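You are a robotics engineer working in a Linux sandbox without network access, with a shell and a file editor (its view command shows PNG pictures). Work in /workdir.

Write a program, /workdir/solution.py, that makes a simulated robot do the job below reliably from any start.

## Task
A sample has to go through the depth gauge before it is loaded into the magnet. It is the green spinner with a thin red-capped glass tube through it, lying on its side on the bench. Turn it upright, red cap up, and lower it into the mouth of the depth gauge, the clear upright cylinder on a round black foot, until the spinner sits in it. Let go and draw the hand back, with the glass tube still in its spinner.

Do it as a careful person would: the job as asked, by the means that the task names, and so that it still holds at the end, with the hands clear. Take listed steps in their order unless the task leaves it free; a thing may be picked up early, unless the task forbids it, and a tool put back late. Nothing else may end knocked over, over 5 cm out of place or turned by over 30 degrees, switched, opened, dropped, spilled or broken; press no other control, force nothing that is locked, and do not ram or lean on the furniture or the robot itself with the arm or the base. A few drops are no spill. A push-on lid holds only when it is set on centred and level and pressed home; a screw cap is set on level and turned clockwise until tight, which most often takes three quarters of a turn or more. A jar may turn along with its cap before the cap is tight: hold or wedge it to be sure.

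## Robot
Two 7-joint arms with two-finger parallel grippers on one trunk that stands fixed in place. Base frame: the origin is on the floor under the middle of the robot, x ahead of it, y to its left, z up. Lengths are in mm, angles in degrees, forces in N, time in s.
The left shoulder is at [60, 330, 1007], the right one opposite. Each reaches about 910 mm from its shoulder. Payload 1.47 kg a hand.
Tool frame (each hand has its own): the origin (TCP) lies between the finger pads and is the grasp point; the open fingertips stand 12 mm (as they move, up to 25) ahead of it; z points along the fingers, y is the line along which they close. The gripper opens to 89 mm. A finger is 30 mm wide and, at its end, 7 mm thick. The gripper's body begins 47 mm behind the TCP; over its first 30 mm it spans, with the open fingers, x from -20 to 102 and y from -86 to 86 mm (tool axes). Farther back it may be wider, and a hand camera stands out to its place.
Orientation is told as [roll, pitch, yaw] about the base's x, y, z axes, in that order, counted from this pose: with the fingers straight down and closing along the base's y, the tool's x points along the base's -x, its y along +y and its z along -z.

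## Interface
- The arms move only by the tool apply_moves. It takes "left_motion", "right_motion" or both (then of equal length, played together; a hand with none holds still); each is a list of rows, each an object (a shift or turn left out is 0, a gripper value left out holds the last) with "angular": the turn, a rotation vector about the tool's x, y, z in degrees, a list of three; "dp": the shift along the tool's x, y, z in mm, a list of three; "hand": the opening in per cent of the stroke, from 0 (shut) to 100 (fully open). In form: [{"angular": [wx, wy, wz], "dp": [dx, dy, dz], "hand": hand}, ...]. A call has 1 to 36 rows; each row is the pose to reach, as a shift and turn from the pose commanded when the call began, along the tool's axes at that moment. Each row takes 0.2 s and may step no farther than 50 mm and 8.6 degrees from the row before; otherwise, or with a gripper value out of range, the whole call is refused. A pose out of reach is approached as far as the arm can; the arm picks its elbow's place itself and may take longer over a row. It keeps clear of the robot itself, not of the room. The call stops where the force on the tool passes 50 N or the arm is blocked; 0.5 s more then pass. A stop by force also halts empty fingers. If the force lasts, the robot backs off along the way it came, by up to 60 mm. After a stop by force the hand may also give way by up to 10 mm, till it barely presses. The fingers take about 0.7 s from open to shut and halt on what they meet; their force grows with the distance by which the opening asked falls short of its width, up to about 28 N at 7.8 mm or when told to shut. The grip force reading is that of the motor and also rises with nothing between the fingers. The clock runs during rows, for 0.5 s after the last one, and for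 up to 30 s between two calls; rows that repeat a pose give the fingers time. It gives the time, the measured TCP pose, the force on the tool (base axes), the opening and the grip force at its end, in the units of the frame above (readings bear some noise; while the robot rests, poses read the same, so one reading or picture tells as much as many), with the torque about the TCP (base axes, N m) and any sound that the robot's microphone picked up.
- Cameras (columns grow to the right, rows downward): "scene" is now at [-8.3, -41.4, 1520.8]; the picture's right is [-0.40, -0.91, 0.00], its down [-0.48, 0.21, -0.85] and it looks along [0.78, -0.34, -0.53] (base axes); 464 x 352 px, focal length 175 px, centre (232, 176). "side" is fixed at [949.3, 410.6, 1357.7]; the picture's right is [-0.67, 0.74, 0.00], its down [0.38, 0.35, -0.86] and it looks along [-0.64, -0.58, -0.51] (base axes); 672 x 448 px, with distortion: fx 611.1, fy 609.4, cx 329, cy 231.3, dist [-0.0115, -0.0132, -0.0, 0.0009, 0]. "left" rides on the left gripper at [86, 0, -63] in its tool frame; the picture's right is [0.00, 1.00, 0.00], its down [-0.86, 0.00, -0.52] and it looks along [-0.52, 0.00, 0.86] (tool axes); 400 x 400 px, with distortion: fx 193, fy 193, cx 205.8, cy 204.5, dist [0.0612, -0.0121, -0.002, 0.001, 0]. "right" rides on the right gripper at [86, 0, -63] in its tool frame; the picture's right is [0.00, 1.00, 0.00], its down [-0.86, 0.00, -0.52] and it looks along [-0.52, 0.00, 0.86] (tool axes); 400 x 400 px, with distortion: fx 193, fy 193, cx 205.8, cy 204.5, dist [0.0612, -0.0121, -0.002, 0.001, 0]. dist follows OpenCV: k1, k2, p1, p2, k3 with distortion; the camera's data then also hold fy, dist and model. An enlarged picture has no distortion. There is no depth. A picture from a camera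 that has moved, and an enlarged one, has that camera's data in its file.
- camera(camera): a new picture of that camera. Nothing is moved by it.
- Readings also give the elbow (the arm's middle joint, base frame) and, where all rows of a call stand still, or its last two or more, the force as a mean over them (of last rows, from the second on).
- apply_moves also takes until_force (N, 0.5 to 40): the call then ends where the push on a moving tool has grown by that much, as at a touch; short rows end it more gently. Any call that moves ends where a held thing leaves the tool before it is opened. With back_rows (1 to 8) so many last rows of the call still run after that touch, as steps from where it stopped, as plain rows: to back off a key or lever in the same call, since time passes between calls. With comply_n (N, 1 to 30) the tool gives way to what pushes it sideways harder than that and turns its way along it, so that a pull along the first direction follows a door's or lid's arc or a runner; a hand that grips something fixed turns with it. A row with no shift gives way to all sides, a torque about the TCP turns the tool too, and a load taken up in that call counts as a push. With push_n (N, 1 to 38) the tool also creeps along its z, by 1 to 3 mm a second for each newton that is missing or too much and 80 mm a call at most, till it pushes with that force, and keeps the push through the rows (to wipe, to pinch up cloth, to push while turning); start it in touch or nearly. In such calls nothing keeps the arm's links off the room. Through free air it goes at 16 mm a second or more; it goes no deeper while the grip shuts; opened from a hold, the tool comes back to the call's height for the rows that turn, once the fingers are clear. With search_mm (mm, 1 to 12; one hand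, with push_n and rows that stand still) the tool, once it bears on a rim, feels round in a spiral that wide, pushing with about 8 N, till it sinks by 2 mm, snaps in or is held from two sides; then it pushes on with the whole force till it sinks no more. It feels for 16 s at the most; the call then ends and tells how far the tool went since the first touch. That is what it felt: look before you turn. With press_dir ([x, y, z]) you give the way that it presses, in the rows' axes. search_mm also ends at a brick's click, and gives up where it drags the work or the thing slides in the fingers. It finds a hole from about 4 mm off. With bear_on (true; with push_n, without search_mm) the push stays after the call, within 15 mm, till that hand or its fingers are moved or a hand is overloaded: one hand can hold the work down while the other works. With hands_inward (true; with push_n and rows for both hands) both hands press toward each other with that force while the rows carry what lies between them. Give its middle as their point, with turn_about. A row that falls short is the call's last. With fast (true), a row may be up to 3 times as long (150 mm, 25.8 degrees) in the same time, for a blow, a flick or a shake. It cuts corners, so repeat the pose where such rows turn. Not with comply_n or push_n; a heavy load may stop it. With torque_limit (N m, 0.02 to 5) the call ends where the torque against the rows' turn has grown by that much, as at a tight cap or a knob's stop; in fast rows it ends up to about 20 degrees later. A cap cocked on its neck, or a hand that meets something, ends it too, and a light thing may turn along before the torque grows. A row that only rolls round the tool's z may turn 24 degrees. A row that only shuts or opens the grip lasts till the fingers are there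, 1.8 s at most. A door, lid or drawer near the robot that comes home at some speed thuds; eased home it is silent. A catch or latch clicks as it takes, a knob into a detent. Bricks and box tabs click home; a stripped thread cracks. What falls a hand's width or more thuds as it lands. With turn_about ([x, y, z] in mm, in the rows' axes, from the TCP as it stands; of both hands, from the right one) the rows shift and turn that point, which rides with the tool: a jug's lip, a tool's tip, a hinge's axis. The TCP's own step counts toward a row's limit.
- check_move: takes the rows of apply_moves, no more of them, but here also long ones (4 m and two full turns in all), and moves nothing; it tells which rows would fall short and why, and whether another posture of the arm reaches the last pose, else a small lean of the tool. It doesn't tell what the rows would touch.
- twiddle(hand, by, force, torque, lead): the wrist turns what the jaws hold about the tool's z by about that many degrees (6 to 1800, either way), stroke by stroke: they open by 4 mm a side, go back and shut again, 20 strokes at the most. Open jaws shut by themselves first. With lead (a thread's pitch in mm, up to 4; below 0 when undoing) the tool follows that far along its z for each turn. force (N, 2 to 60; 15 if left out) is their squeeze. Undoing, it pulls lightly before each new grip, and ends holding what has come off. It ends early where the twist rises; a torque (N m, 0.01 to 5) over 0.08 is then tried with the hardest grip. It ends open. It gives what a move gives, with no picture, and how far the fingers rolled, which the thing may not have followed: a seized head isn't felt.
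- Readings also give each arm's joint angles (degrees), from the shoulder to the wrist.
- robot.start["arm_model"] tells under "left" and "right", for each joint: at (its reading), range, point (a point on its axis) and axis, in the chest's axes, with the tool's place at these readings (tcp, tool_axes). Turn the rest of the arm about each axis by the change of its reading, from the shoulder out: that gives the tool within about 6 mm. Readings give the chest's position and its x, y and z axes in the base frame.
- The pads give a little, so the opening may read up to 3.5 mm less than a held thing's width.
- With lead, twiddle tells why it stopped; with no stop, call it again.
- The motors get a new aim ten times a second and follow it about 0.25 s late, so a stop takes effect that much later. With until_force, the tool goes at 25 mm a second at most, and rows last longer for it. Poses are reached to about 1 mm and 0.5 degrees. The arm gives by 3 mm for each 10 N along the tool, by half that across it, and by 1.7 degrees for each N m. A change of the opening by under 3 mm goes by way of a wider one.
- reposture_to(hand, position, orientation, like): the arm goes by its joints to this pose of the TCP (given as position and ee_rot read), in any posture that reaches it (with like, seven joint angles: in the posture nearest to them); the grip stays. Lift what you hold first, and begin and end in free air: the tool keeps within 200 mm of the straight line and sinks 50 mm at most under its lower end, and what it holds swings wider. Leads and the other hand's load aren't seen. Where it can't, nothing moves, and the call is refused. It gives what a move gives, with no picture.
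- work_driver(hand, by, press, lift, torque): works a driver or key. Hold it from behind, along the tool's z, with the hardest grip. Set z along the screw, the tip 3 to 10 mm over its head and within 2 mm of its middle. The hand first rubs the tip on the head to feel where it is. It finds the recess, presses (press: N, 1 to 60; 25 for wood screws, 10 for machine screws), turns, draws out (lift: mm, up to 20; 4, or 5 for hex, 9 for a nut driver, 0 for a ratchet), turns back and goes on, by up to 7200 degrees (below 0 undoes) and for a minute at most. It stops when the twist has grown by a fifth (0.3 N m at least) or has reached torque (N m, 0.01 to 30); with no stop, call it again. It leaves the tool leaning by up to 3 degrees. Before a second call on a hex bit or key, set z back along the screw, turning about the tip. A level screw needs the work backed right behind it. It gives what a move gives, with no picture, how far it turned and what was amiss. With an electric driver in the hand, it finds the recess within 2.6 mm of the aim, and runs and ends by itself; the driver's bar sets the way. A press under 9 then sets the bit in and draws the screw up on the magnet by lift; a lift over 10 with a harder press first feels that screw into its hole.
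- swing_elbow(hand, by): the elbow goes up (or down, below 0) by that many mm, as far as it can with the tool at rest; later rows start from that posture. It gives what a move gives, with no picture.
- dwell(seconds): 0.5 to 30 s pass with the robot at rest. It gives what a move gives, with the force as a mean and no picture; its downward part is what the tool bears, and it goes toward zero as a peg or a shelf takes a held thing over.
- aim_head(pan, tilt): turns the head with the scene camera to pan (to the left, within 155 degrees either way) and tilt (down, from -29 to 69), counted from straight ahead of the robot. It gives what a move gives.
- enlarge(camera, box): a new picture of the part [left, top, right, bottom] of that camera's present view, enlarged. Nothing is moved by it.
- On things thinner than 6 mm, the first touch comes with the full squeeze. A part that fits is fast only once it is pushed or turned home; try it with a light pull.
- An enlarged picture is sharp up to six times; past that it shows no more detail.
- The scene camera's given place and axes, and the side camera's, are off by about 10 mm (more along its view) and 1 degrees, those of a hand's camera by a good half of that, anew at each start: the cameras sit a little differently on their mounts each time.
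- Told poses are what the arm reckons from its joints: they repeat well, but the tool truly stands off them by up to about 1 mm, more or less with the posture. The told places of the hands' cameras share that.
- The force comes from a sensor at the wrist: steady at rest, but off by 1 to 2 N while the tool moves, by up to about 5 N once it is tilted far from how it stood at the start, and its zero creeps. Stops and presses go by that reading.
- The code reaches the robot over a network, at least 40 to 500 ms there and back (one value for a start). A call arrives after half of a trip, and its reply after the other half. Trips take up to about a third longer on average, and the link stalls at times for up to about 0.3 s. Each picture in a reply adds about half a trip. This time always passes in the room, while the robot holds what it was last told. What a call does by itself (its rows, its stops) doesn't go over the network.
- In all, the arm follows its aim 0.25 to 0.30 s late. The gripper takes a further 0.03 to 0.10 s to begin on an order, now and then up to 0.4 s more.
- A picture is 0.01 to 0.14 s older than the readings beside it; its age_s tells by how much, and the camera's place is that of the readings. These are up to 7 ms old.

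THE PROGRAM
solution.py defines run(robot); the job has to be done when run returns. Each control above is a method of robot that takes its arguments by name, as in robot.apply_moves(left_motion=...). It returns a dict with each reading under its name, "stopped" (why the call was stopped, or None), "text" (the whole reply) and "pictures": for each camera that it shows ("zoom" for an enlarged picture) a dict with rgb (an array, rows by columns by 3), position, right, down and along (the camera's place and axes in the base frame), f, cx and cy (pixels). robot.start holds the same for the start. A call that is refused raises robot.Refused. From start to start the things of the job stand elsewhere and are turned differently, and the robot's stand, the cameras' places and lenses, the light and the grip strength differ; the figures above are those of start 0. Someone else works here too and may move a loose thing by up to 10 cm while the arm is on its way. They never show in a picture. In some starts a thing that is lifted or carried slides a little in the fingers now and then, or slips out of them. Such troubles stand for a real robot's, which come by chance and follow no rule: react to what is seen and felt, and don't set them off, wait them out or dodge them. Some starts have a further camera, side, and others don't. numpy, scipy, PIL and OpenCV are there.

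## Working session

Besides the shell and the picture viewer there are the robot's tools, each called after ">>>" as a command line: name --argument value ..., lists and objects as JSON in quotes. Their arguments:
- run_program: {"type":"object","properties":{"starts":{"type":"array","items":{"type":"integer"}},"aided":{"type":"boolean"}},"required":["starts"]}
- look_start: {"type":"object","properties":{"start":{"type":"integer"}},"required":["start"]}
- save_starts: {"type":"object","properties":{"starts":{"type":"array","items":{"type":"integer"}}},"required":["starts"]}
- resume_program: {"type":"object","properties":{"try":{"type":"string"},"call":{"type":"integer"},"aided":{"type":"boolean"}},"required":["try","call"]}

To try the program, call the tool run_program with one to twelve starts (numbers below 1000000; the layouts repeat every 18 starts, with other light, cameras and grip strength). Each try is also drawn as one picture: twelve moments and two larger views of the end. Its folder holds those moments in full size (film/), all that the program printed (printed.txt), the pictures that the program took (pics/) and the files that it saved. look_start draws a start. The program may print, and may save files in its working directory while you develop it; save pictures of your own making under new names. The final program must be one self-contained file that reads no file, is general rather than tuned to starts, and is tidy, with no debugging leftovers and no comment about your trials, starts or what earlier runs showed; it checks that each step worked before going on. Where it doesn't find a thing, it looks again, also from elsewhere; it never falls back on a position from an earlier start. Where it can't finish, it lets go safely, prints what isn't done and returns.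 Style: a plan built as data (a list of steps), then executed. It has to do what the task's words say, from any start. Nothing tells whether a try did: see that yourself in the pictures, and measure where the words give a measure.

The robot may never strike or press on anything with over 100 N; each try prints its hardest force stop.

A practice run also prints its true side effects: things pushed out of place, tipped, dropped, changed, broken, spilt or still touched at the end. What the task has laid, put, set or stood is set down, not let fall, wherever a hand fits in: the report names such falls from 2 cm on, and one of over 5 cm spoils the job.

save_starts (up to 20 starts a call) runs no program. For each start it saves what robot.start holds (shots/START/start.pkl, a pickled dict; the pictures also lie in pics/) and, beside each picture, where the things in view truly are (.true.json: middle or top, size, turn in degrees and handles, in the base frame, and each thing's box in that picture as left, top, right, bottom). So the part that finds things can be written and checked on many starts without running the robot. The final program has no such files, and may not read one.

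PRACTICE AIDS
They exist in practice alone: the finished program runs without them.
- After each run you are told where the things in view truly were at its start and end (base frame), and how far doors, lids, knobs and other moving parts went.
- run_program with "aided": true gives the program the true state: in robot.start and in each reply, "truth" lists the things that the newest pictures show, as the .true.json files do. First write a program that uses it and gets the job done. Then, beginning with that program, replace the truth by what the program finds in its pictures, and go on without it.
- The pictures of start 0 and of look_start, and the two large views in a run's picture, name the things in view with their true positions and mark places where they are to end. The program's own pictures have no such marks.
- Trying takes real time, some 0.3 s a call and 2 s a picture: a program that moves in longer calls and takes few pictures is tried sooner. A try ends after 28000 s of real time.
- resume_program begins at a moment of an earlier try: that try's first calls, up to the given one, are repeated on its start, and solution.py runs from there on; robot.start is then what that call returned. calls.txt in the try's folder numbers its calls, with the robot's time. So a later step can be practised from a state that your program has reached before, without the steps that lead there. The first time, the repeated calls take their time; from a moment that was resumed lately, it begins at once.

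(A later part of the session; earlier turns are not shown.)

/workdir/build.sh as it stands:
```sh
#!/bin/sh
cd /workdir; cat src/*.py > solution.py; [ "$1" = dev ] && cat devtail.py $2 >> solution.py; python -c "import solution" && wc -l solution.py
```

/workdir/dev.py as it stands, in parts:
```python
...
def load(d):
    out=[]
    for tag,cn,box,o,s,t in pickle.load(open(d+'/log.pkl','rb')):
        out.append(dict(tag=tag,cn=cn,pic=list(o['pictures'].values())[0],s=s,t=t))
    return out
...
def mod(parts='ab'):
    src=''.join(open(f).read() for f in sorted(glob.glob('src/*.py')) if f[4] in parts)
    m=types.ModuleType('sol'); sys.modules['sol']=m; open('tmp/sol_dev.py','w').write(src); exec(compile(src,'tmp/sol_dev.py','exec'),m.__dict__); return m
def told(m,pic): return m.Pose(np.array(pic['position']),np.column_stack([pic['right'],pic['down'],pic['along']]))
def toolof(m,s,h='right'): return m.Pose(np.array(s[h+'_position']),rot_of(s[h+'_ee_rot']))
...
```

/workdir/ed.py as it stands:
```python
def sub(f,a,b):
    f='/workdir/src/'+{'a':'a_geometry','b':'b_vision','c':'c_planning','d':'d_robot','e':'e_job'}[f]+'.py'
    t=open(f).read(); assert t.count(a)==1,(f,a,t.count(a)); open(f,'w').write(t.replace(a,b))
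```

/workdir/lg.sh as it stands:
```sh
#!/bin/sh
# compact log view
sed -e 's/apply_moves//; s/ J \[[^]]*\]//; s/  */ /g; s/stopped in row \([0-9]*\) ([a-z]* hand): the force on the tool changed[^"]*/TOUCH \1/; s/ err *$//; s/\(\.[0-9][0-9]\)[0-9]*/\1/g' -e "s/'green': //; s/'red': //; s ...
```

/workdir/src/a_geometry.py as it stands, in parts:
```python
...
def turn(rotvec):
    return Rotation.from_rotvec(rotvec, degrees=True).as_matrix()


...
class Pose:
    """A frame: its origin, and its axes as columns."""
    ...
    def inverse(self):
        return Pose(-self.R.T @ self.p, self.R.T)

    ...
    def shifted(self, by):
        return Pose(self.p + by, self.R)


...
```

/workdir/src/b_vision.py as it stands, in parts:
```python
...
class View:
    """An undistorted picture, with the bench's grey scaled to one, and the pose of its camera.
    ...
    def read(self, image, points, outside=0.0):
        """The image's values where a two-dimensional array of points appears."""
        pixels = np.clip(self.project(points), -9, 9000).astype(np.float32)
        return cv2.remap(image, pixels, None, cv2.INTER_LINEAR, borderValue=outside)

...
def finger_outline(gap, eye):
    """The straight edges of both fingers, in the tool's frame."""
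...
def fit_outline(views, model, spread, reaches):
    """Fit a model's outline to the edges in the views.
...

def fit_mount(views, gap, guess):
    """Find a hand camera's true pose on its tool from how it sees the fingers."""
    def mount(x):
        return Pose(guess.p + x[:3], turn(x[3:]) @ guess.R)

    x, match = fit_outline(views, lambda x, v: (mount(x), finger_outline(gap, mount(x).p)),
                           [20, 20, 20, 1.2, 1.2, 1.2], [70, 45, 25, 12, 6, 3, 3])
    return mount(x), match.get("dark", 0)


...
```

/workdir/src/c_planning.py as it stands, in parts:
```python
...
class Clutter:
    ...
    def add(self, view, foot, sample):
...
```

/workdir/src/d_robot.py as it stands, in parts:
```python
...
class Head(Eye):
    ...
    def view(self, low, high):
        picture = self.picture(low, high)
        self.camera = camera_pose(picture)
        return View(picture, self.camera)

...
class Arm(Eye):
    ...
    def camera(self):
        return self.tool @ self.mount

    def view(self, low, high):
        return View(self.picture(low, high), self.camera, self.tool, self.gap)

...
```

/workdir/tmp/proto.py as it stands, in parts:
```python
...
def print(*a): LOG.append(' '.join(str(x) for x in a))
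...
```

>>> run_program --starts '[62,63,64,65,66,67,1008,2017,3026,4035,5044,6053]'

```text
start 62: the program ran to its end; ended at 99 s after 73 calls; force stops 0; side effects: none; picture: runs/020_start62/film.png
truly, at the start (base frame, mm): loaded spinner middle [643.0, -35.0, 811.0], turned -11.0 degrees; depth gauge top [747.0, -10.0, 881.0], turned -90.0 degrees; mounted red-capped tube middle [641.0, -20.0, 810.0], turned -11.0 degrees; bare spinner middle [737.0, 155.0, 843.0], turned -30.0 degrees
truly, at the end (base frame, mm): loaded spinner middle [747.0, -10.0, 918.0], turned 39.0 degrees; depth gauge top [747.0, -10.0, 881.0], turned -90.0 degrees; tube cap middle [722.0, 512.0, 982.0], turned -90.0 degrees
Done: the spinner sits upright in the depth gauge with its tube, and the hands are clear.

start 63: the program ran to its end; ended at 99 s after 64 calls; force stops 0; side effects: none; picture: runs/020_start63/film.png
truly, at the start (base frame, mm): loaded spinner middle [593.0, -35.0, 811.0], turned -11.0 degrees; depth gauge top [667.0, -10.0, 881.0], turned -90.0 degrees; bare spinner middle [657.0, 155.0, 843.0], turned -30.0 degrees; tube cap middle [600.0, -106.0, 817.0], turned -11.0 degrees; mounted red-capped tube middle [591.0, -20.0, 810.0], turned -11.0 degrees; bare spinner middle [657.0, 200.0, 843.0], turned -49.0 degrees; bare spinner middle [657.0, 245.0, 843.0], turned -71.0 degrees; depth gauge middle [667.0, -10.0, 865.0], turned -90.0 degrees; spinner block middle [657.0, 200.0, 828.0], turned -90.0 degrees; tube cap middle [642.0, 416.0, 982.0], turned -90.0 degrees; bare spinner middle [657.0, 290.0, 843.0], turned -90.0 degrees
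truly, at the end (base frame, mm): loaded spinner middle [667.0, -10.0, 918.0], turned 43.0 degrees; depth gauge top [667.0, -10.0, 881.0], turned -90.0 degrees; tube cap middle [642.0, 416.0, 982.0], turned -90.0 degrees; tube cap middle [642.0, 448.0, 982.0], turned -90.0 degrees; tube cap middle [642.0, 480.0, 982.0], turned -90.0 degrees; tube cap middle [642.0, 512.0, 982.0], turned -90.0 degrees; empty blue-capped tube middle [642.0, 416.0, 895.0], turned -90.0 degrees; tube cap middle [642.0, 544.0, 982.0], turned -90.0 degrees; empty white-capped tube middle [642.0, 448.0, 895.0], turned -90.0 degrees; filled yellow-capped tube middle [642.0, 480.0, 895.0], turned -90.0 degrees; tube cap middle [642.0, 576.0, 982.0], turned -90.0 degrees; filled green-capped tube middle [642.0, 512.0, 895.0], turned -90.0 degrees; bare spinner middle [657.0, 290.0, 843.0], turned -90.0 degrees; bare spinner middle [657.0, 245.0, 843.0], turned -71.0 degrees; filled blue-capped tube middle [642.0, 544.0, 895.0], turned -90.0 degrees; bare spinner middle [657.0, 200.0, 843.0], turned -49.0 degrees
Done: the spinner sits upright in the depth gauge with its tube, and the hands are clear.

start 64: the program ran to its end; ended at 91 s after 62 calls; force stops 0; side effects: none; picture: runs/020_start64/film.png
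truly, at the start (base frame, mm): loaded spinner middle [587.0, 64.0, 811.0], turned -1.0 degrees; depth gauge top [632.0, 90.0, 881.0], turned -90.0 degrees; bare spinner middle [587.0, 255.0, 843.0], turned -30.0 degrees; bare spinner middle [587.0, 300.0, 843.0], turned -49.0 degrees; bare spinner middle [587.0, 345.0, 843.0], turned -71.0 degrees; spinner block middle [587.0, 300.0, 828.0], turned -90.0 degrees; tube cap middle [572.0, 516.0, 982.0], turned -90.0 degrees; bare spinner middle [587.0, 390.0, 843.0], turned -90.0 degrees; tube cap middle [572.0, 548.0, 982.0], turned -90.0 degrees; depth gauge middle [632.0, 90.0, 865.0], turned -90.0 degrees; empty blue-capped tube middle [572.0, 516.0, 895.0], turned -90.0 degrees; mounted red-capped tube middle [586.0, 80.0, 810.0], turned -1.0 degrees; empty white-capped tube middle [572.0, 548.0, 895.0], turned -90.0 degrees; tube cap middle [591.0, -7.0, 817.0], turned -1.0 degrees; filled yellow-capped tube middle [572.0, 580.0, 895.0], turned -90.0 degrees
truly, at the end (base frame, mm): loaded spinner middle [633.0, 90.0, 918.0], turned 81.0 degrees; depth gauge top [632.0, 90.0, 881.0], turned -90.0 degrees; tube cap middle [572.0, 516.0, 982.0], turned -90.0 degrees; tube cap middle [572.0, 548.0, 982.0], turned -90.0 degrees; bare spinner middle [587.0, 345.0, 843.0], turned -71.0 degrees; bare spinner middle [587.0, 300.0, 843.0], turned -49.0 degrees; bare spinner middle [587.0, 390.0, 843.0], turned -90.0 degrees; empty blue-capped tube middle [572.0, 516.0, 895.0], turned -90.0 degrees; bare spinner middle [587.0, 255.0, 843.0], turned -30.0 degrees; tube cap middle [633.0, 90.0, 989.0], turned 81.0 degrees; spinner block middle [587.0, 300.0, 828.0], turned -90.0 degrees; empty white-capped tube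 middle [572.0, 548.0, 895.0], turned -90.0 degrees; filled yellow-capped tube middle [572.0, 580.0, 895.0], turned -90.0 degrees; filled green-capped tube middle [572.0, 612.0, 895.0], turned -90.0 degrees; mounted red-capped tube middle [633.0, 90.0, 902.0], turned 81.0 degrees; tube rack middle [572.0, 580.0, 835.0], turned -90.0 degrees
Done: the spinner sits upright in the depth gauge with its tube, and the hands are clear.

start 65: the program ran to its end; ended at 257 s after 154 calls; force stops 0; side effects: none; picture: runs/020_start65/film.png
truly, at the start (base frame, mm): loaded spinner middle [693.0, 15.0, 811.0], turned -11.0 degrees; depth gauge top [880.0, 86.0, 881.0], turned -90.0 degrees
truly, at the end (base frame, mm): loaded spinner middle [880.0, 86.0, 918.0], turned -1.0 degrees; depth gauge top [880.0, 86.0, 881.0], turned -90.0 degrees
Could not measure the gauge and the sample from close by: the left hand's camera does not show both things.
Done: the spinner sits upright in the depth gauge with its tube, and the hands are clear.

start 66: the program ran to its end; ended at 90 s after 66 calls; force stops 0; side effects: none; picture: runs/020_start66/film.png
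truly, at the start (base frame, mm): loaded spinner middle [643.0, -35.0, 811.0], turned -11.0 degrees; depth gauge top [762.0, -10.0, 881.0], turned -90.0 degrees; tube cap middle [650.0, -106.0, 817.0], turned -11.0 degrees; mounted red-capped tube middle [641.0, -20.0, 810.0], turned -11.0 degrees
truly, at the end (base frame, mm): loaded spinner middle [763.0, -10.0, 918.0], turned 39.0 degrees; depth gauge top [762.0, -10.0, 881.0], turned -90.0 degrees; tube cap middle [737.0, 416.0, 982.0], turned -90.0 degrees; tube cap middle [737.0, 448.0, 982.0], turned -90.0 degrees; tube cap middle [737.0, 480.0, 982.0], turned -90.0 degrees; tube cap middle [737.0, 512.0, 982.0], turned -90.0 degrees; empty blue-capped tube middle [737.0, 416.0, 895.0], turned -90.0 degrees; tube cap middle [737.0, 544.0, 982.0], turned -90.0 degrees
Done: the spinner sits upright in the depth gauge with its tube, and the hands are clear.

start 67: the program ran to its end; ended at 78 s after 58 calls; force stops 0; side effects: none; picture: runs/020_start67/film.png
truly, at the start (base frame, mm): loaded spinner middle [693.0, -36.0, 811.0], turned -10.0 degrees; depth gauge top [735.0, -20.0, 881.0], turned -90.0 degrees
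truly, at the end (base frame, mm): loaded spinner middle [735.0, -20.0, 918.0], turned 40.0 degrees; depth gauge top [735.0, -20.0, 881.0], turned -90.0 degrees; tube cap middle [693.0, 416.0, 982.0], turned -90.0 degrees; tube cap middle [693.0, 448.0, 982.0], turned -90.0 degrees; tube cap middle [693.0, 480.0, 982.0], turned -90.0 degrees; tube cap middle [693.0, 512.0, 982.0], turned -90.0 degrees; empty blue-capped tube middle [693.0, 416.0, 895.0], turned -90.0 degrees; tube cap middle [693.0, 544.0, 982.0], turned -90.0 degrees; empty white-capped tube middle [693.0, 448.0, 895.0], turned -90.0 degrees; filled yellow-capped tube middle [693.0, 480.0, 895.0], turned -90.0 degrees; tube cap middle [693.0, 576.0, 982.0], turned -90.0 degrees; filled green-capped tube middle [693.0, 512.0, 895.0], turned -90.0 degrees; bare spinner middle [708.0, 290.0, 843.0], turned -90.0 degrees
Done: the spinner sits upright in the depth gauge with its tube, and the hands are clear.

start 1008: the program ran to its end; ended at 188 s after 156 calls; force stops 0; side effects: none; picture: runs/020_start1008/film.png
truly, at the start (base frame, mm): loaded spinner middle [637.0, -36.0, 811.0], turned -1.0 degrees; depth gauge top [681.0, -10.0, 881.0], turned -90.0 degrees; tube cap middle [641.0, -107.0, 817.0], turned -1.0 degrees; bare spinner middle [636.0, 155.0, 843.0], turned -30.0 degrees; bare spinner middle [636.0, 200.0, 843.0], turned -49.0 degrees; mounted red-capped tube middle [636.0, -20.0, 810.0], turned -1.0 degrees; bare spinner middle [636.0, 245.0, 843.0], turned -71.0 degrees; tube cap middle [621.0, 416.0, 982.0], turned -90.0 degrees; spinner block middle [636.0, 200.0, 828.0], turned -90.0 degrees; depth gauge middle [681.0, -10.0, 865.0], turned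 -90.0 degrees; bare spinner middle [636.0, 290.0, 843.0], turned -90.0 degrees
truly, at the end (base frame, mm): loaded spinner middle [681.0, -10.0, 918.0], turned 73.0 degrees; depth gauge top [681.0, -10.0, 881.0], turned -90.0 degrees; tube cap middle [621.0, 416.0, 982.0], turned -90.0 degrees; tube cap middle [621.0, 448.0, 982.0], turned -90.0 degrees; tube cap middle [621.0, 480.0, 982.0], turned -90.0 degrees; tube cap middle [621.0, 512.0, 982.0], turned -90.0 degrees; empty blue-capped tube middle [621.0, 416.0, 895.0], turned -90.0 degrees; tube cap middle [621.0, 544.0, 982.0], turned -90.0 degrees; empty white-capped tube middle [621.0, 448.0, 895.0], turned -90.0 degrees; filled yellow-capped tube middle [621.0, 480.0, 895.0], turned -90.0 degrees; tube cap middle [621.0, 576.0, 982.0], turned -90.0 degrees; filled green-capped tube middle [621.0, 512.0, 895.0], turned -90.0 degrees; bare spinner middle [636.0, 290.0, 843.0], turned -90.0 degrees; bare spinner middle [636.0, 245.0, 843.0], turned -71.0 degrees; filled blue-capped tube middle [621.0, 544.0, 895.0], turned -90.0 degrees; bare spinner middle [636.0, 200.0, 843.0], turned -49.0 degrees
Could not lower the spinner into its seat: the gauge is not seen from over its mouth.
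Could not lower the spinner into its seat: the gauge is not seen from over its mouth.
Could not lower the spinner into its seat: the gauge is not seen from over its mouth.
Could not lower the spinner into its seat: the gauge is not seen from over its mouth.
Could not lower the spinner into its seat: the gauge is not seen from over its mouth.
Done: the spinner sits upright in the depth gauge with its tube, and the hands are clear.

start 2017: the program ran to its end; ended at 79 s after 59 calls; force stops 0; side effects: none; picture: runs/020_start2017/film.png
truly, at the start (base frame, mm): loaded spinner middle [643.0, 15.0, 811.0], turned -11.0 degrees; depth gauge top [830.0, 99.0, 881.0], turned -90.0 degrees
truly, at the end (base frame, mm): loaded spinner middle [830.0, 99.0, 918.0], turned 43.0 degrees; depth gauge top [830.0, 99.0, 881.0], turned -90.0 degrees
Done: the spinner sits upright in the depth gauge with its tube, and the hands are clear.

start 3026: the program ran to its end; ended at 96 s after 67 calls; force stops 0; side effects: none; picture: runs/020_start3026/film.png
truly, at the start (base frame, mm): loaded spinner middle [693.0, 15.0, 811.0], turned -11.0 degrees; depth gauge top [880.0, -5.0, 881.0], turned -90.0 degrees
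truly, at the end (base frame, mm): loaded spinner middle [880.0, -5.0, 918.0], turned 36.0 degrees; depth gauge top [880.0, -5.0, 881.0], turned -90.0 degrees
Done: the spinner sits upright in the depth gauge with its tube, and the hands are clear.

start 4035: the program ran to its end; ended at 92 s after 58 calls; force stops 0; side effects: none; picture: runs/020_start4035/film.png
truly, at the start (base frame, mm): loaded spinner middle [643.0, 65.0, 811.0], turned -11.0 degrees; depth gauge top [736.0, 90.0, 881.0], turned -90.0 degrees
truly, at the end (base frame, mm): loaded spinner middle [736.0, 90.0, 918.0], turned 47.0 degrees; depth gauge top [736.0, 90.0, 881.0], turned -90.0 degrees; tube cap middle [711.0, 516.0, 982.0], turned -90.0 degrees; tube cap middle [711.0, 580.0, 982.0], turned -90.0 degrees
Done: the spinner sits upright in the depth gauge with its tube, and the hands are clear.

start 5044: the program ran to its end; ended at 89 s after 62 calls; force stops 0; side effects: none; picture: runs/020_start5044/film.png
truly, at the start (base frame, mm): loaded spinner middle [693.0, 15.0, 811.0], turned -11.0 degrees; depth gauge top [828.0, 40.0, 881.0], turned -90.0 degrees
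truly, at the end (base frame, mm): loaded spinner middle [829.0, 40.0, 918.0], turned 41.0 degrees; depth gauge top [828.0, 40.0, 881.0], turned -90.0 degrees
Done: the spinner sits upright in the depth gauge with its tube, and the hands are clear.

start 6053: the program ran to its end; ended at 214 s after 131 calls; force stops 0; side effects: none; picture: runs/020_start6053/film.png
truly, at the start (base frame, mm): loaded spinner middle [693.0, 65.0, 811.0], turned -11.0 degrees; depth gauge top [880.0, 48.0, 881.0], turned -90.0 degrees
truly, at the end (base frame, mm): loaded spinner middle [881.0, 48.0, 918.0], turned 39.0 degrees; depth gauge top [880.0, 48.0, 881.0], turned -90.0 degrees
Could not see how the sample sits in the fingers: the sample has slipped out of the fingers.
Could not lead the tube into the gauge's mouth: the sample has slid too far in the fingers.
Done: the spinner sits upright in the depth gauge with its tube, and the hands are clear.
```

```bash
cd /workdir && cp solution.py tmp/final_a.py && ./build.sh dev
```

```text
1449 solution.py
```

>>> run_program --starts '[1008,65]' --aided true

```text
start 1008: the program ran to its end; ended at 145 s after 116 calls; force stops 0; side effects: none; picture: runs/021_start1008/film.png
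truly, at the start (base frame, mm): loaded spinner middle [637.0, -36.0, 811.0], turned -1.0 degrees; depth gauge top [681.0, -10.0, 881.0], turned -90.0 degrees; tube cap middle [641.0, -107.0, 817.0], turned -1.0 degrees; bare spinner middle [636.0, 155.0, 843.0], turned -30.0 degrees; bare spinner middle [636.0, 200.0, 843.0], turned -49.0 degrees; mounted red-capped tube middle [636.0, -20.0, 810.0], turned -1.0 degrees; bare spinner middle [636.0, 245.0, 843.0], turned -71.0 degrees; tube cap middle [621.0, 416.0, 982.0], turned -90.0 degrees; spinner block middle [636.0, 200.0, 828.0], turned -90.0 degrees; depth gauge middle [681.0, -10.0, 865.0], turned -90.0 degrees; bare spinner middle [636.0, 290.0, 843.0], turned -90.0 degrees
truly, at the end (base frame, mm): loaded spinner middle [681.0, -10.0, 918.0], turned 72.0 degrees; depth gauge top [681.0, -10.0, 881.0], turned -90.0 degrees; tube cap middle [621.0, 416.0, 982.0], turned -90.0 degrees; tube cap middle [621.0, 448.0, 982.0], turned -90.0 degrees; tube cap middle [621.0, 480.0, 982.0], turned -90.0 degrees; tube cap middle [621.0, 512.0, 982.0], turned -90.0 degrees; empty blue-capped tube middle [621.0, 416.0, 895.0], turned -90.0 degrees; tube cap middle [621.0, 544.0, 982.0], turned -90.0 degrees; empty white-capped tube middle [621.0, 448.0, 895.0], turned -90.0 degrees; filled yellow-capped tube middle [621.0, 480.0, 895.0], turned -90.0 degrees; tube cap middle [621.0, 576.0, 982.0], turned -90.0 degrees; filled green-capped tube middle [621.0, 512.0, 895.0], turned -90.0 degrees; bare spinner middle [636.0, 290.0, 843.0], turned -90.0 degrees; bare spinner middle [636.0, 245.0, 843.0], turned -71.0 degrees; filled blue-capped tube middle [621.0, 544.0, 895.0], turned -90.0 degrees; bare spinner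 middle [636.0, 200.0, 843.0], turned -49.0 degrees
Could not lower the spinner into its seat: the gauge is not seen from over its mouth.
Could not lower the spinner into its seat: the gauge is not seen from over its mouth.
Could not lower the spinner into its seat: the gauge is not seen from over its mouth.
Done: the spinner sits upright in the depth gauge with its tube, and the hands are clear.

start 65: the program ran to its end; ended at 254 s after 158 calls; force stops 0; side effects: none; picture: runs/021_start65/film.png
truly, at the start (base frame, mm): loaded spinner middle [693.0, 15.0, 811.0], turned -11.0 degrees; depth gauge top [880.0, 86.0, 881.0], turned -90.0 degrees
truly, at the end (base frame, mm): loaded spinner middle [880.0, 86.0, 918.0], turned -2.0 degrees; depth gauge top [880.0, 86.0, 881.0], turned -90.0 degrees
Could not measure the gauge and the sample from close by: the left hand's camera does not show both things.
Done: the spinner sits upright in the depth gauge with its tube, and the hands are clear.
```

```bash
cd /workdir && ./lg.sh 021_start1008 | grep "G#\|STEP\|PRINT" | cut -c1-160 | head -50; echo; ./lg.sh 021_start65 | grep "G#\|S#\|M#\|STEP\|PRINT" | cut -c1-170 | sed -n 20,90p; cat view.py
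```

```text
STEP move the hands out of the view
STEP find the gauge and the sample
 G#1 [668. -26. 800.] -> [676.98 -27.79 788.55] 0.69 err [ -4.02 -17.79 -11.45]
STEP measure the gauge and the sample from close by
 G#6 [676.98 -27.79 788.55] -> [680.97 -9.86 799.38] 0.78 err [-0.03 0.14 -0.62]
 G#7 [680.97 -9.86 799.38] -> [681. -9.85 799.32] 0.76 err [-0. 0.15 -0.68]
 G#12 [681. -9.85 799.32] -> [681.74 -10.45 799.75] 0.78 err [ 0.74 -0.45 -0.25]
STEP choose a hand and a grip
STEP reach for the spinner
 G#15 [681.36 -10.4 799.53] -> [681.52 -10.37 799.11] 0.85 err [ 0.52 -0.37 -0.89]
STEP grip the spinner
STEP lift the sample
STEP see how the sample sits in the fingers
STEP turn the sample upright over the gauge
STEP lead the tube into the gauge's mouth
 G#19 [681.52 -10.37 799.53] -> [680.68 -9.82 799.49] 0.71 err [-0.32 0.18 -0.51]
STEP lower the spinner into its seat
 G#21 [680.88 -9.91 799.53] -> [681.31 -9.62 799.47] 0.44 err [ 0.31 0.38 -0.53]
 G#22 [681.31 -9.62 799.47] -> [681.31 -9.63 799.44] 0.41 err [ 0.31 0.37 -0.56]
 G#23 [681.31 -9.63 799.44] -> [681.33 -9.61 799.39] 0.41 err [ 0.33 0.39 -0.61]
 G#25 [964. 458. 799.53] -> [962.65 456.05 799.51] 0.19 err [281.65 466.05 -0.49]
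 G#26 [770. 38. 799.53] -> [775.33 39.61 799.68] 0.21 err [94.33 49.61 -0.32]
 G#27 [680.88 -9.91 799.53] -> [681.52 -9.75 799.76] 0.72 err [ 0.52 0.25 -0.24]
PRINT Could not lower the spinner into its seat: the gauge is not seen from over its mouth.
STEP see how the sample sits in the fingers
STEP turn the sample upright over the gauge
STEP lead the tube into the gauge's mouth
 G#30 [681.45 -10.04 799.53] -> [680.96 -9.58 799.41] 0.72 err [-0.04 0.42 -0.59]
STEP lower the spinner into its seat
 G#32 [681.01 -9.82 799.53] -> [681.28 -9.76 799.5 ] 0.45 err [ 0.28 0.24 -0.5 ]
 G#33 [681.28 -9.76 799.5 ] -> [681.31 -9.76 799.48] 0.45 err [ 0.31 0.24 -0.52]
 G#34 [681.31 -9.76 799.48] -> [681.33 -9.75 799.46] 0.45 err [ 0.33 0.25 -0.54]
 G#36 [964. 458. 799.53] -> [962.34 455.95 799.51] 0.16 err [281.34 465.95 -0.49]
 G#37 [770. 36. 799.53] -> [776.62 39.34 799.35] 0.2 err [95.62 49.34 -0.65]
 G#38 [681.01 -9.82 799.53] -> [681.15 -9.95 799.46] 0.73 err [ 0.15 0.05 -0.54]
PRINT Could not lower the spinner into its seat: the gauge is not seen from over its mouth.
STEP see how the sample sits in the fingers
STEP turn the sample upright over the gauge
STEP lead the tube into the gauge's mouth
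 G#41 [681.21 -10.19 799.53] -> [681.02 -9.65 799.43] 0.71 err [ 0.02 0.35 -0.57]
STEP lower the spinner into its seat
 G#43 [681.17 -9.81 799.53] -> [681.21 -9.96 799.5 ] 0.44 err [ 0.21 0.04 -0.5 ]
 G#44 [681.21 -9.96 799.5 ] -> [681.22 -9.93 799.47] 0.44 err [ 0.22 0.07 -0.53]
 G#45 [681.22 -9.93 799.47] -> [681.23 -9.93 799.43] 0.44 err [ 0.23 0.07 -0.57]
 G#47 [962. 456. 799.53] -> [961. 455.47 799.51] 0.18 err [280. 465.47 -0.49]
 G#48 [770. 36. 799.53] -> [775.16 38.77 799.66] 0.18 err [94.16 48.77 -0.34]
 G#49 [681.17 -9.81 799.53] -> [681.24 -9.88 799.48] 0.73 err [ 0.24 0.12 -0.52]
PRINT Could not lower the spinner into its seat: the gauge is not seen from over its mouth.
STEP see how the sample sits in the fingers
STEP turn the sample upright over the gauge

STEP see how the sample sits in the fingers
 S#18 [692.96 12.67 841.09] -> [692.98 12.94 840.87] [ 0.1 -0.99 0.08] -0.3 {1.0, 1.0, 0.77} err [-0.02 -2.06 -0.13] held [-32.23 -0.06 24.47] 16.8
STEP lay the sample down for a better grip
STEP measure the gauge and the sample from close by
 M#20 [-9.78 3.94 10.08] [ 3.37 0.38 -0.31] 0.53
 M#22 [-7.33 -5.91 5.7 ] [ 1.51 -1.53 -1.68] 0.36
 M#24 [-9.73 3.82 10.2 ] [ 3.35 0.28 -0.3 ] 0.53
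 M#26 [-9.55 4.4 10.39] [ 3.47 0.16 -0.02] 0.43
 M#28 [-10.05 3.54 9.65] [ 3.25 0.69 -0.44] 0.54
PRINT Could not measure the gauge and the sample from close by: the left hand's camera does not show both things.
STEP move the hands out of the view
STEP find the gauge and the sample
 G#30 [880.71 84.32 800. ] -> [869.21 101.7 823.44] 0.9 err [-10.79 15.7 23.44]
 G#31 [869.21 101.7 823.44] -> [868.86 101.66 823.7 ] 0.89 err [-11.14 15.66 23.7 ]
 S#32 [693.06 12.47 811.4 ] -> [704.18 24.33 809.28] [-0.64 -0.76 0.09] -2.7 {0.41, 0.23, 0.0} err [10.18 10.33 -1.72]
 S#33 [704.18 24.33 809.28] -> [697.03 30.24 820.39] [-0.62 -0.79 0.05] 0.9 {0.7, 0.98, 0.98} err [ 3.03 16.24 9.39]
 S#34 [697.03 30.24 820.39] -> [691.24 29.97 825.82] [-0.62 -0.78 0.06] 0.5 {0.89, 1.0, 0.98} err [-2.76 15.97 14.82]
STEP measure the gauge and the sample from close by
 G#36 [868.86 101.66 823.7 ] -> [880.58 83.46 799.15] 0.86 err [ 0.58 -2.54 -0.85]
 G#37 [880.58 83.46 799.15] -> [880.61 83.45 799.2 ] 0.87 err [ 0.61 -2.55 -0.8 ]
 S#38 [681.64 29.56 835.1 ] -> [690.22 15.68 811.46] [-0.58 -0.81 0.12] -1.5 {0.29, 0.78, 0.4} err [-3.78 1.68 0.46]
 S#39 [690.22 15.68 811.46] -> [693.88 12.74 809.22] [-0.63 -0.77 0.09] -0.1 {1.0, 0.8, 0.96} err [-0.12 -1.26 -1.78]
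 G#42 [880.61 83.45 799.2 ] -> [880.56 83.18 800.23] 1.0 err [ 0.56 -2.82 0.23]
 S#43 [693.98 12.98 810.6 ] -> [694.19 12.69 810.93] [-0.63 -0.77 0.08] 0.0 {0.92, 1.0, 1.0} err [ 0.19 -1.31 -0.07]
STEP choose a hand and a grip
 M#46 [-9.76 3.97 10.17] [ 3.37 0.32 -0.28] 0.54
 M#48 [-2.23 -4.79 1.76] [ 1.65 0.74 -0.75] 0.32
 M#50 [-12.41 -0.88 10.24] [0.2 0.13 0.07] 0.95
 G#52 [880.56 83.18 799.72] -> [880.56 83.18 799.72] 0.0 err [ 0.56 -2.82 -0.28]
 G#53 [366. 98. 799.72] -> [339.88 91.11 774.32] 0.17 err [-540.12 5.11 -25.68]
 G#54 [852. 84. 799.72] -> [847.16 81.77 800.26] 0.07 err [-32.84 -4.23 0.26]
 G#55 [ 526. -104. 799.72] -> [ 529.3 -104.21 799.82] 0.05 err [-350.7 -190.21 -0.18]
 S#56 [694.14 12.65 811.12] -> [694.24 16.11 809.74] [-0.63 -0.77 0.07] 0.2 {0.98, 0.81, 0.96} err [ 0.24 2.11 -1.26]
 G#59 [880.56 83.18 799.72] -> [880.34 87.1 798.22] 0.91 err [ 0.34 1.1 -1.78]
 S#60 [693.72 16.8 811.12] -> [693.42 15.78 810.17] [-0.63 -0.77 0.08] 0.2 {0.87, 0.85, 0.96} err [-0.58 1.78 -0.83]
 G#63 [880.34 87.1 798.22] -> [880.11 86.71 799.49] 0.85 err [ 0.11 0.71 -0.51]
 S#64 [693.53 15.7 809.62] -> [691.63 14.09 805.76] [-0.63 -0.77 0.1 ] 0.2 {0.86, 0.7, 0.96} err [-2.37 0.09 -5.24]
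STEP reach for the spinner
 G#66 [880.11 86.71 798.85] -> [880.62 87.77 799.13] 0.91 err [ 0.62 1.77 -0.87]
 S#67 [693.09 14.79 810.25] -> [693.81 15.35 810.75] [-0.63 -0.77 0.09] 0.1 {0.98, 1.0, 0.98} err [-0.19 1.35 -0.25]
STEP grip the spinner
STEP lift the sample
STEP see how the sample sits in the fingers
 S#68 [694.31 14.85 840.75] -> [693.9 15.23 840.88] [-0.63 -0.78 0.08] 0.1 {1.0, 1.0, 0.88} err [-0.1 1.23 -0.12] held [-31.91 0.02 24.66] 16.8
STEP turn the sample upright over the gauge
STEP lead the tube into the gauge's mouth
 S#69 [ 880.59 87.81 1049.73] -> [ 880.64 87.88 1049.59] [0. 0. 1.] 0.1 {1.0, 0.96, 0.69} err [ 0.64 0.88 -0.41] held [-32.03 -0.06 24.73] 16.7
 G#70 [880.62 87.77 798.85] -> [880.32 87.02 799.41] 0.96 err [ 0.32 1.02 -0.59]
STEP lower the spinner into its seat
 S#71 [880.23 87.85 972.59] -> [880.24 87.86 972.49] [0. 0. 1.] 0.1 {1.0, 0.96, 0.69} err [ 0.24 0.86 -0.51] held [-32.12 -0.07 24.76] 16.6
 G#72 [880.31 86.94 798.85] -> [880.22 86.91 799.43] 0.8 err [ 0.22 0.91 -0.57]
 S#73 [880.24 86.46 973.09] -> [880.23 86.43 973.1 ] [0. 0. 1.] 0.1 {1.0, 0.94, 0.71} err [ 0.23 0.43 -0.9 ] held [-32.11 -0.04 24.75] 16.7
 G#74 [880.23 86.86 798.85] -> [880.25 86.78 799.46] 0.81 err [ 0.25 0.78 -0.54]
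 S#75 [880.93 87.12 917.28] -> [880.94 87.14 917.36] [-0. 0. 1.] 0.1 {0.93, 1.0, 0.73} err [-0.06 1.14 -0.64] held [-32.03 -0.06 24.73] 16.8
STEP let go
STEP check that the spinner sits in the gauge with its tube
 G#76 [880.22 86.68 798.85] -> [880.44 86.52 799.38] 0.88 err [ 0.44 0.52 -0.62]
 S#77 [880.22 86.68 916.85] -> [880.12 87.12 918.43] [-0.01 -0. 1. ] -0.2 {0.66, 1.0, 0.69} err [0.12 1.12 0.43]
STEP draw the hand back
PRINT Done: the spinner sits upright in the depth gauge with its tube, and the hands are clear.
"""view.py run_dir cols scale n n n ... : pictures with the fitted outline"""
import sys,pickle,cv2,numpy as np
from dev import mod,toolof
m=mod('abcde')
def overlay(e,k=2,extra=True):
    pic=e['pic']; im=cv2.resize(pic['rgb'][...,::-1],None,fx=k,fy=k,interpolation=cv2.INTER_CUBIC)
    if 'kind' in e and extra:
        cam=m.Pose(*e['cam']); c=e['k']['camera']; v=m.View(pic,cam,*((toolof(m,e['s'],c),e['s'][c+'_finger_gap']) if c!='scene' else ()))
        if e['kind']=='G':
            L=m.Lathe(cam.p,e['out'],m.UP); ol=m.gauge_outline(e['out'],cam.p)
            for r in(19,9.5): a=L.rim('x',r,131,1); ol.append((*a[:3],np.ones(48,bool)))
        else: ol=m.sample_outline(m.Sample(*e['out']),cam.p)
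        for c,P,N,seen in ol:
            for u in v.project(P[seen&v.shows(P)]): cv2.circle(im,tuple(np.round((u+.5)*k-.5).astype(int).tolist()),1 if k>1 else 0,(0,0,255),-1)
    cv2.putText(im,str(e['n']),(3,14),0,0.5,(0,255,255),1); return im
def sheet(ims,cols,out='tmp/m1.png'):
    H=max(i.shape[0] for i in ims);W=max(i.shape[1] for i in ims); M=np.zeros((H*((len(ims)+cols-1)//cols),W*cols,3),np.uint8)
    for k,i in enumerate(ims): r,c=divmod(k,cols); M[r*H:r*H+i.shape[0],c*W:c*W+i.shape[1]]=i
    cv2.imwrite(out,M)
if __name__=='__main__':
    L=pickle.load(open(sys.argv[1]+'/log.pkl','rb')); ns=[int(a) for a in sys.argv[4:]] or range(len(L))
    sheet([overlay(L[n],float(sys.argv[3])) for n in ns],int(sys.argv[2]))
```

```bash
cd /workdir && python view.py runs/021_start1008 3 1.01 19 21 27 && cp tmp/m1.png tmp/m2.png && python view.py runs/021_start65 4 0.7 19 20 21 22 49 50 && cat dev.py; ./lg.sh 021_start1008 | grep "M#\|held" | head -5
```

```text
import pickle,glob,numpy as np,cv2
from lib1 import rot_of,unit
np.set_printoptions(precision=2,suppress=True,linewidth=200)
def load(d):
    out=[]
    for tag,cn,box,o,s,t in pickle.load(open(d+'/log.pkl','rb')):
        out.append(dict(tag=tag,cn=cn,pic=list(o['pictures'].values())[0],s=s,t=t))
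    return out
RUNS=sorted(glob.glob('runs/005_*'),key=lambda d:int(d.split('start')[1]))
import types,sys
def mod(parts='ab'):
    src=''.join(open(f).read() for f in sorted(glob.glob('src/*.py')) if f[4] in parts)
    m=types.ModuleType('sol'); sys.modules['sol']=m; open('tmp/sol_dev.py','w').write(src); exec(compile(src,'tmp/sol_dev.py','exec'),m.__dict__); return m
def told(m,pic): return m.Pose(np.array(pic['position']),np.column_stack([pic['right'],pic['down'],pic['along']]))
def toolof(m,s,h='right'): return m.Pose(np.array(s[h+'_position']),rot_of(s[h+'_ee_rot']))
def draw(m,k=2,last=None):
    views,model,x,matches=last or m.fit_outline.last; ims=[]
    for v,mt in zip(views,matches):
        v.camera,ol=model(x,v)
        im=cv2.resize(np.clip(v.rgb[...,::-1]*190,0,255).astype(np.uint8),None,fx=k,fy=k,interpolation=cv2.INTER_CUBIC)
        for (c,P,N,seen),(idx,rays) in zip(ol,mt):
            for u in v.project(P[seen&v.shows(P)]): cv2.circle(im,tuple(np.round((u+.5)*k-.5).astype(int).tolist()),1,(255,255,0),-1)
            for u in v.centre+v.f*rays[:,:2]/rays[:,2:]: cv2.circle(im,tuple(np.round((u+.5)*k-.5).astype(int).tolist()),1,(0,0,255),-1)
        ims.append(im)
    return np.hstack(ims)
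def resid(m,last,x=None):
    views,model,x0,matches=last; out=[]
    for v,mt in zip(views,matches):
        cam,ol=model(x0 if x is None else x,v)
        for (c,P,N,seen),(idx,rays) in zip(ol,mt):
            out.append(v.f*np.sum(N[idx]*(rays@cam.R.T-m.unit(P[idx]-cam.p)),axis=1))
    return out
 M#4 [ 0.37 0.12 -15.11] [-0.19 0.79 -0.35] 0.97
 S#17 [636.33 -36.83 840.6 ] -> [636.3 -36.39 840.64] [ 0.06 -0.99 0.08] -0.1 {1.0, 1.0, 0.83} err [ 0.3 -0.39 -0.36] held [-31.74 -0.22 24.98] 16.6
 S#18 [ 680.88 -10.13 1050.55] -> [ 681.06 -10.09 1050.53] [-0. -0. 1.] -0.1 {1.0, 1.0, 0.96} err [ 0.06 -0.09 -0.47] held [-31.71 -0.17 25.15] 16.7
 S#20 [681.22 -10.06 973.76] -> [681.22 -10.05 973.65] [-0. -0. 1.] -0.1 {0.92, 1.0, 0.94} err [ 0.22 -0.05 -0.35] held [-31.8 -0.17 25.18] 16.6
 S#28 [ 581.26 -10.04 1027.91] -> [ 581.34 -10.06 1028.03] [0.62 0. 0.78] -0.1 {1.0, 0.98, 0.73} err [ 0.34 -0.06 0.03] held [-31.67 -0.15 25.13] 16.6
```

View /workdir/tmp/m2.png

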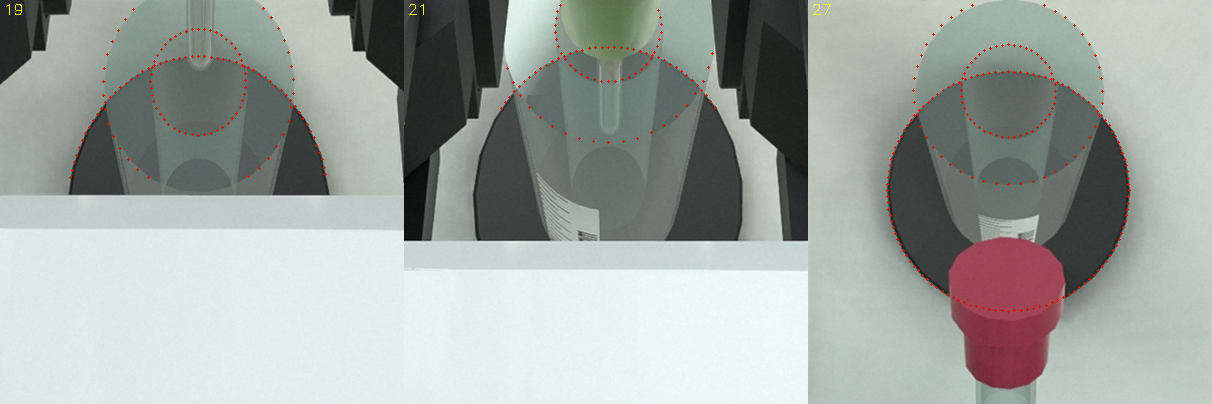

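View /workdir/tmp/m1.png

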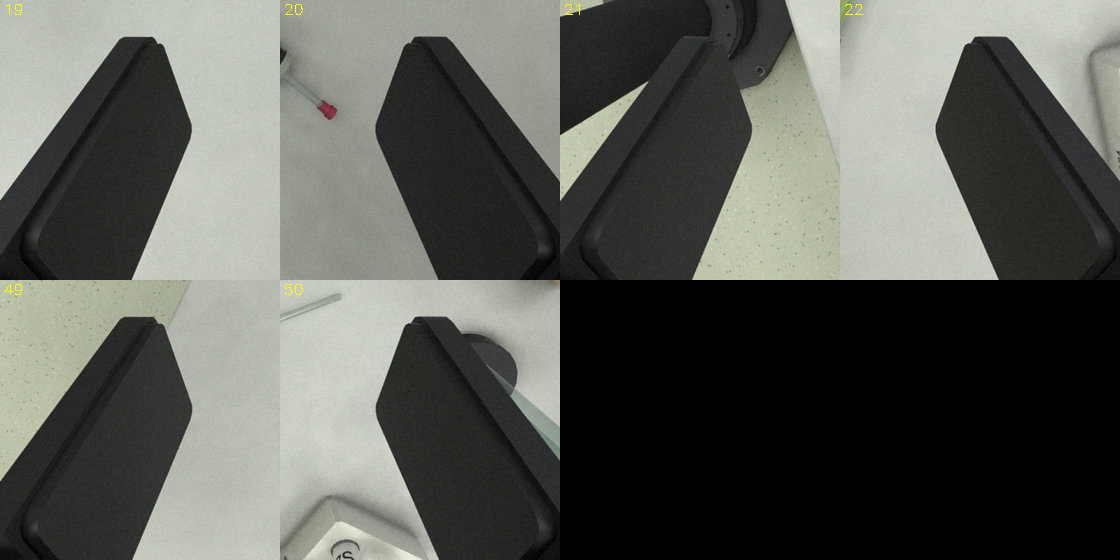

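```bash
cd /workdir && python - <<'E'
import glob,re,numpy as np
np.set_printoptions(precision=1,suppress=True,linewidth=200)
R={}
for d in sorted(glob.glob('runs/0*/mylog.txt')):
    if int(d[5:8])<7: continue
    for m in re.finditer(r'M#\d+ \[(.*?)\] \[(.*?)\] ([\d.]+)',open(d).read()):
        if float(m[3])>0.85:
            v=np.array(m[1].split()+m[2].split(),float); R[(d.split('start')[1][:-10],tuple(np.round(v[:3]/4)))]=v
A=np.array(list(R.values())); print(len(A))
F=np.array([[0,1,0],[-.86,0,-.52],[-.52,0,.86]])
C=A[:,:3]@F.T
print('right,down,along: sd',C.std(0),'min',C.min(0),'max',C.max(0),'rot sd',A[:,3:].std(0),np.abs(A[:,3:]).max(0))
E
ls shots | tr '\n' ' '
```

```text
54
right,down,along: sd [3.1 3.5 6.6] min [ -5.2  -8.3 -19.4] max [ 8.1  9.1 15.3] rot sd [0.4 0.3 0.3] [0.9 0.9 0.9]
0 1 10 11 12 13 14 15 16 17 18 19 2 3 4 5 6 7 8 9 
```

>>> save_starts --starts '[100,101,102,103,104,105,106,107,108,109,110,111,112,113,114,115,116,117,118,119]'

```text
shots/100: start.pkl, pics/000_scene.true.json, pics/000_right.true.json, pics/000_left.true.json, pics/000_side.true.json
shots/101: start.pkl, pics/000_scene.true.json, pics/000_right.true.json, pics/000_left.true.json, pics/000_side.true.json
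shots/102: start.pkl, pics/000_scene.true.json, pics/000_right.true.json, pics/000_left.true.json, pics/000_side.true.json
shots/103: start.pkl, pics/000_scene.true.json, pics/000_right.true.json, pics/000_left.true.json, pics/000_side.true.json
shots/104: start.pkl, pics/000_scene.true.json, pics/000_right.true.json, pics/000_left.true.json, pics/000_side.true.json
shots/105: start.pkl, pics/000_scene.true.json, pics/000_right.true.json, pics/000_left.true.json, pics/000_side.true.json
shots/106: start.pkl, pics/000_scene.true.json, pics/000_right.true.json, pics/000_left.true.json, pics/000_side.true.json
shots/107: start.pkl, pics/000_scene.true.json, pics/000_right.true.json, pics/000_left.true.json, pics/000_side.true.json
shots/108: start.pkl, pics/000_scene.true.json, pics/000_right.true.json, pics/000_left.true.json, pics/000_side.true.json
shots/109: start.pkl, pics/000_scene.true.json, pics/000_right.true.json, pics/000_left.true.json, pics/000_side.true.json
shots/110: start.pkl, pics/000_scene.true.json, pics/000_right.true.json, pics/000_left.true.json, pics/000_side.true.json
shots/111: start.pkl, pics/000_scene.true.json, pics/000_right.true.json, pics/000_left.true.json, pics/000_side.true.json
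shots/112: start.pkl, pics/000_scene.true.json, pics/000_right.true.json, pics/000_left.true.json, pics/000_side.true.json
shots/113: start.pkl, pics/000_scene.true.json, pics/000_right.true.json, pics/000_left.true.json, pics/000_side.true.json
shots/114: start.pkl, pics/000_scene.true.json, pics/000_right.true.json, pics/000_left.true.json, pics/000_side.true.json
shots/115: start.pkl, pics/000_scene.true.json, pics/000_right.true.json, pics/000_left.true.json, pics/000_side.true.json
shots/116: start.pkl, pics/000_scene.true.json, pics/000_right.true.json, pics/000_left.true.json, pics/000_side.true.json
shots/117: start.pkl, pics/000_scene.true.json, pics/000_right.true.json, pics/000_left.true.json, pics/000_side.true.json
shots/118: start.pkl, pics/000_scene.true.json, pics/000_right.true.json, pics/000_left.true.json, pics/000_side.true.json
shots/119: start.pkl, pics/000_scene.true.json, pics/000_right.true.json, pics/000_left.true.json, pics/000_side.true.json
```

```bash
cd /workdir && python - <<'E'
from ed import sub
sub('b','''def fit_mount(views, gap, guess):
    """Find a hand camera's true pose on its tool from how it sees the fingers."""
    def mount(x):
        return Pose(guess.p + x[:3], turn(x[3:]) @ guess.R)

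    x, match = fit_outline(views, lambda x, v: (mount(x), finger_outline(gap, mount(x).p)),
                           [20, 20, 20, 1.2, 1.2, 1.2], [70, 45, 25, 12, 6, 3, 3])
    return mount(x), match.get("dark", 0)
''','''def rough_mount(view, gap):
    """A hand camera's place on its tool: where, on a grid round the told place, the fingers stand out best."""
    _, points, normals, _ = zip(*finger_outline(gap, view.camera.p))
    points, normals = np.concatenate(points)[::2], np.concatenate(normals)[::2]
    offsets = np.array(list(product(range(-16, 17, 2), range(-16, 17, 2), range(-30, 31, 2)))) @ view.camera.R.T
    inside, outside = (view.read(view.masks["dark"], points + by * normals - offsets[:, None], beyond)
                       for by, beyond in ((-1.5, 0.0), (1.5, 1.0)))
    return view.camera.shifted(offsets[np.argmax(np.maximum(inside - outside, 0).sum(axis=1))])


def fit_mount(views, gap, guess):
    """Refine a hand camera's pose on its tool from how it sees the fingers."""
    def mount(x):
        return Pose(guess.p + x[:3], turn(x[3:]) @ guess.R)

    x, match = fit_outline(views, lambda x, v: (mount(x), finger_outline(gap, mount(x).p)),
                           [20, 20, 20, 1.2, 1.2, 1.2], [20, 14, 9, 6, 3, 3])
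    return mount(x), match.get("dark", 0)
''')
E
cat > t8.py <<'E'
import glob,re,pickle,numpy as np,time
from dev import mod,toolof,told
m=mod('abcde'); seen=set(); E=[]
for d in sorted(glob.glob('runs/0*/log.pkl'),reverse=True):
    if int(d[5:8])<8: continue
    st=d.split('start')[1][:-8]
    if st in seen: continue
    seen.add(st)
    T=open(d[:-7]+'mylog.txt').read(); L=pickle.load(open(d,'rb'))
    for k in re.finditer(r'M#(\d+) \[(.*?)\] \[(.*?)\] ([\d.]+)',T):
        if float(k[4])<0.85: continue
        c=L[int(k[1])]['k']['camera']; true=np.array(k[2].split(),float); errs=[]
        for e in L:
            if e['k'].get('camera')==c and e['k'].get('box')==[0,0,400,400] and e['s'][c+'_finger_gap']>85 and len(errs)<3:
                t=toolof(m,e['s'],c).inverse()@told(m,e['pic']); t0=time.process_time()
                r=m.rough_mount(m.View(e['pic'],t),e['s'][c+'_finger_gap']); dt=time.process_time()-t0
                errs.append(np.linalg.norm(r.p-t.p-true))
        E+=errs
        if max(errs)>3.5: print(st,c,true,np.array(errs))
print(len(E),np.percentile(E,[50,90,100]),dt)
E
python t8.py
```

```text
1008 right [  0.37   0.12 -15.11] [2.65 4.12]
134 [1.79 2.7  4.12] 0.09829715100000058
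```

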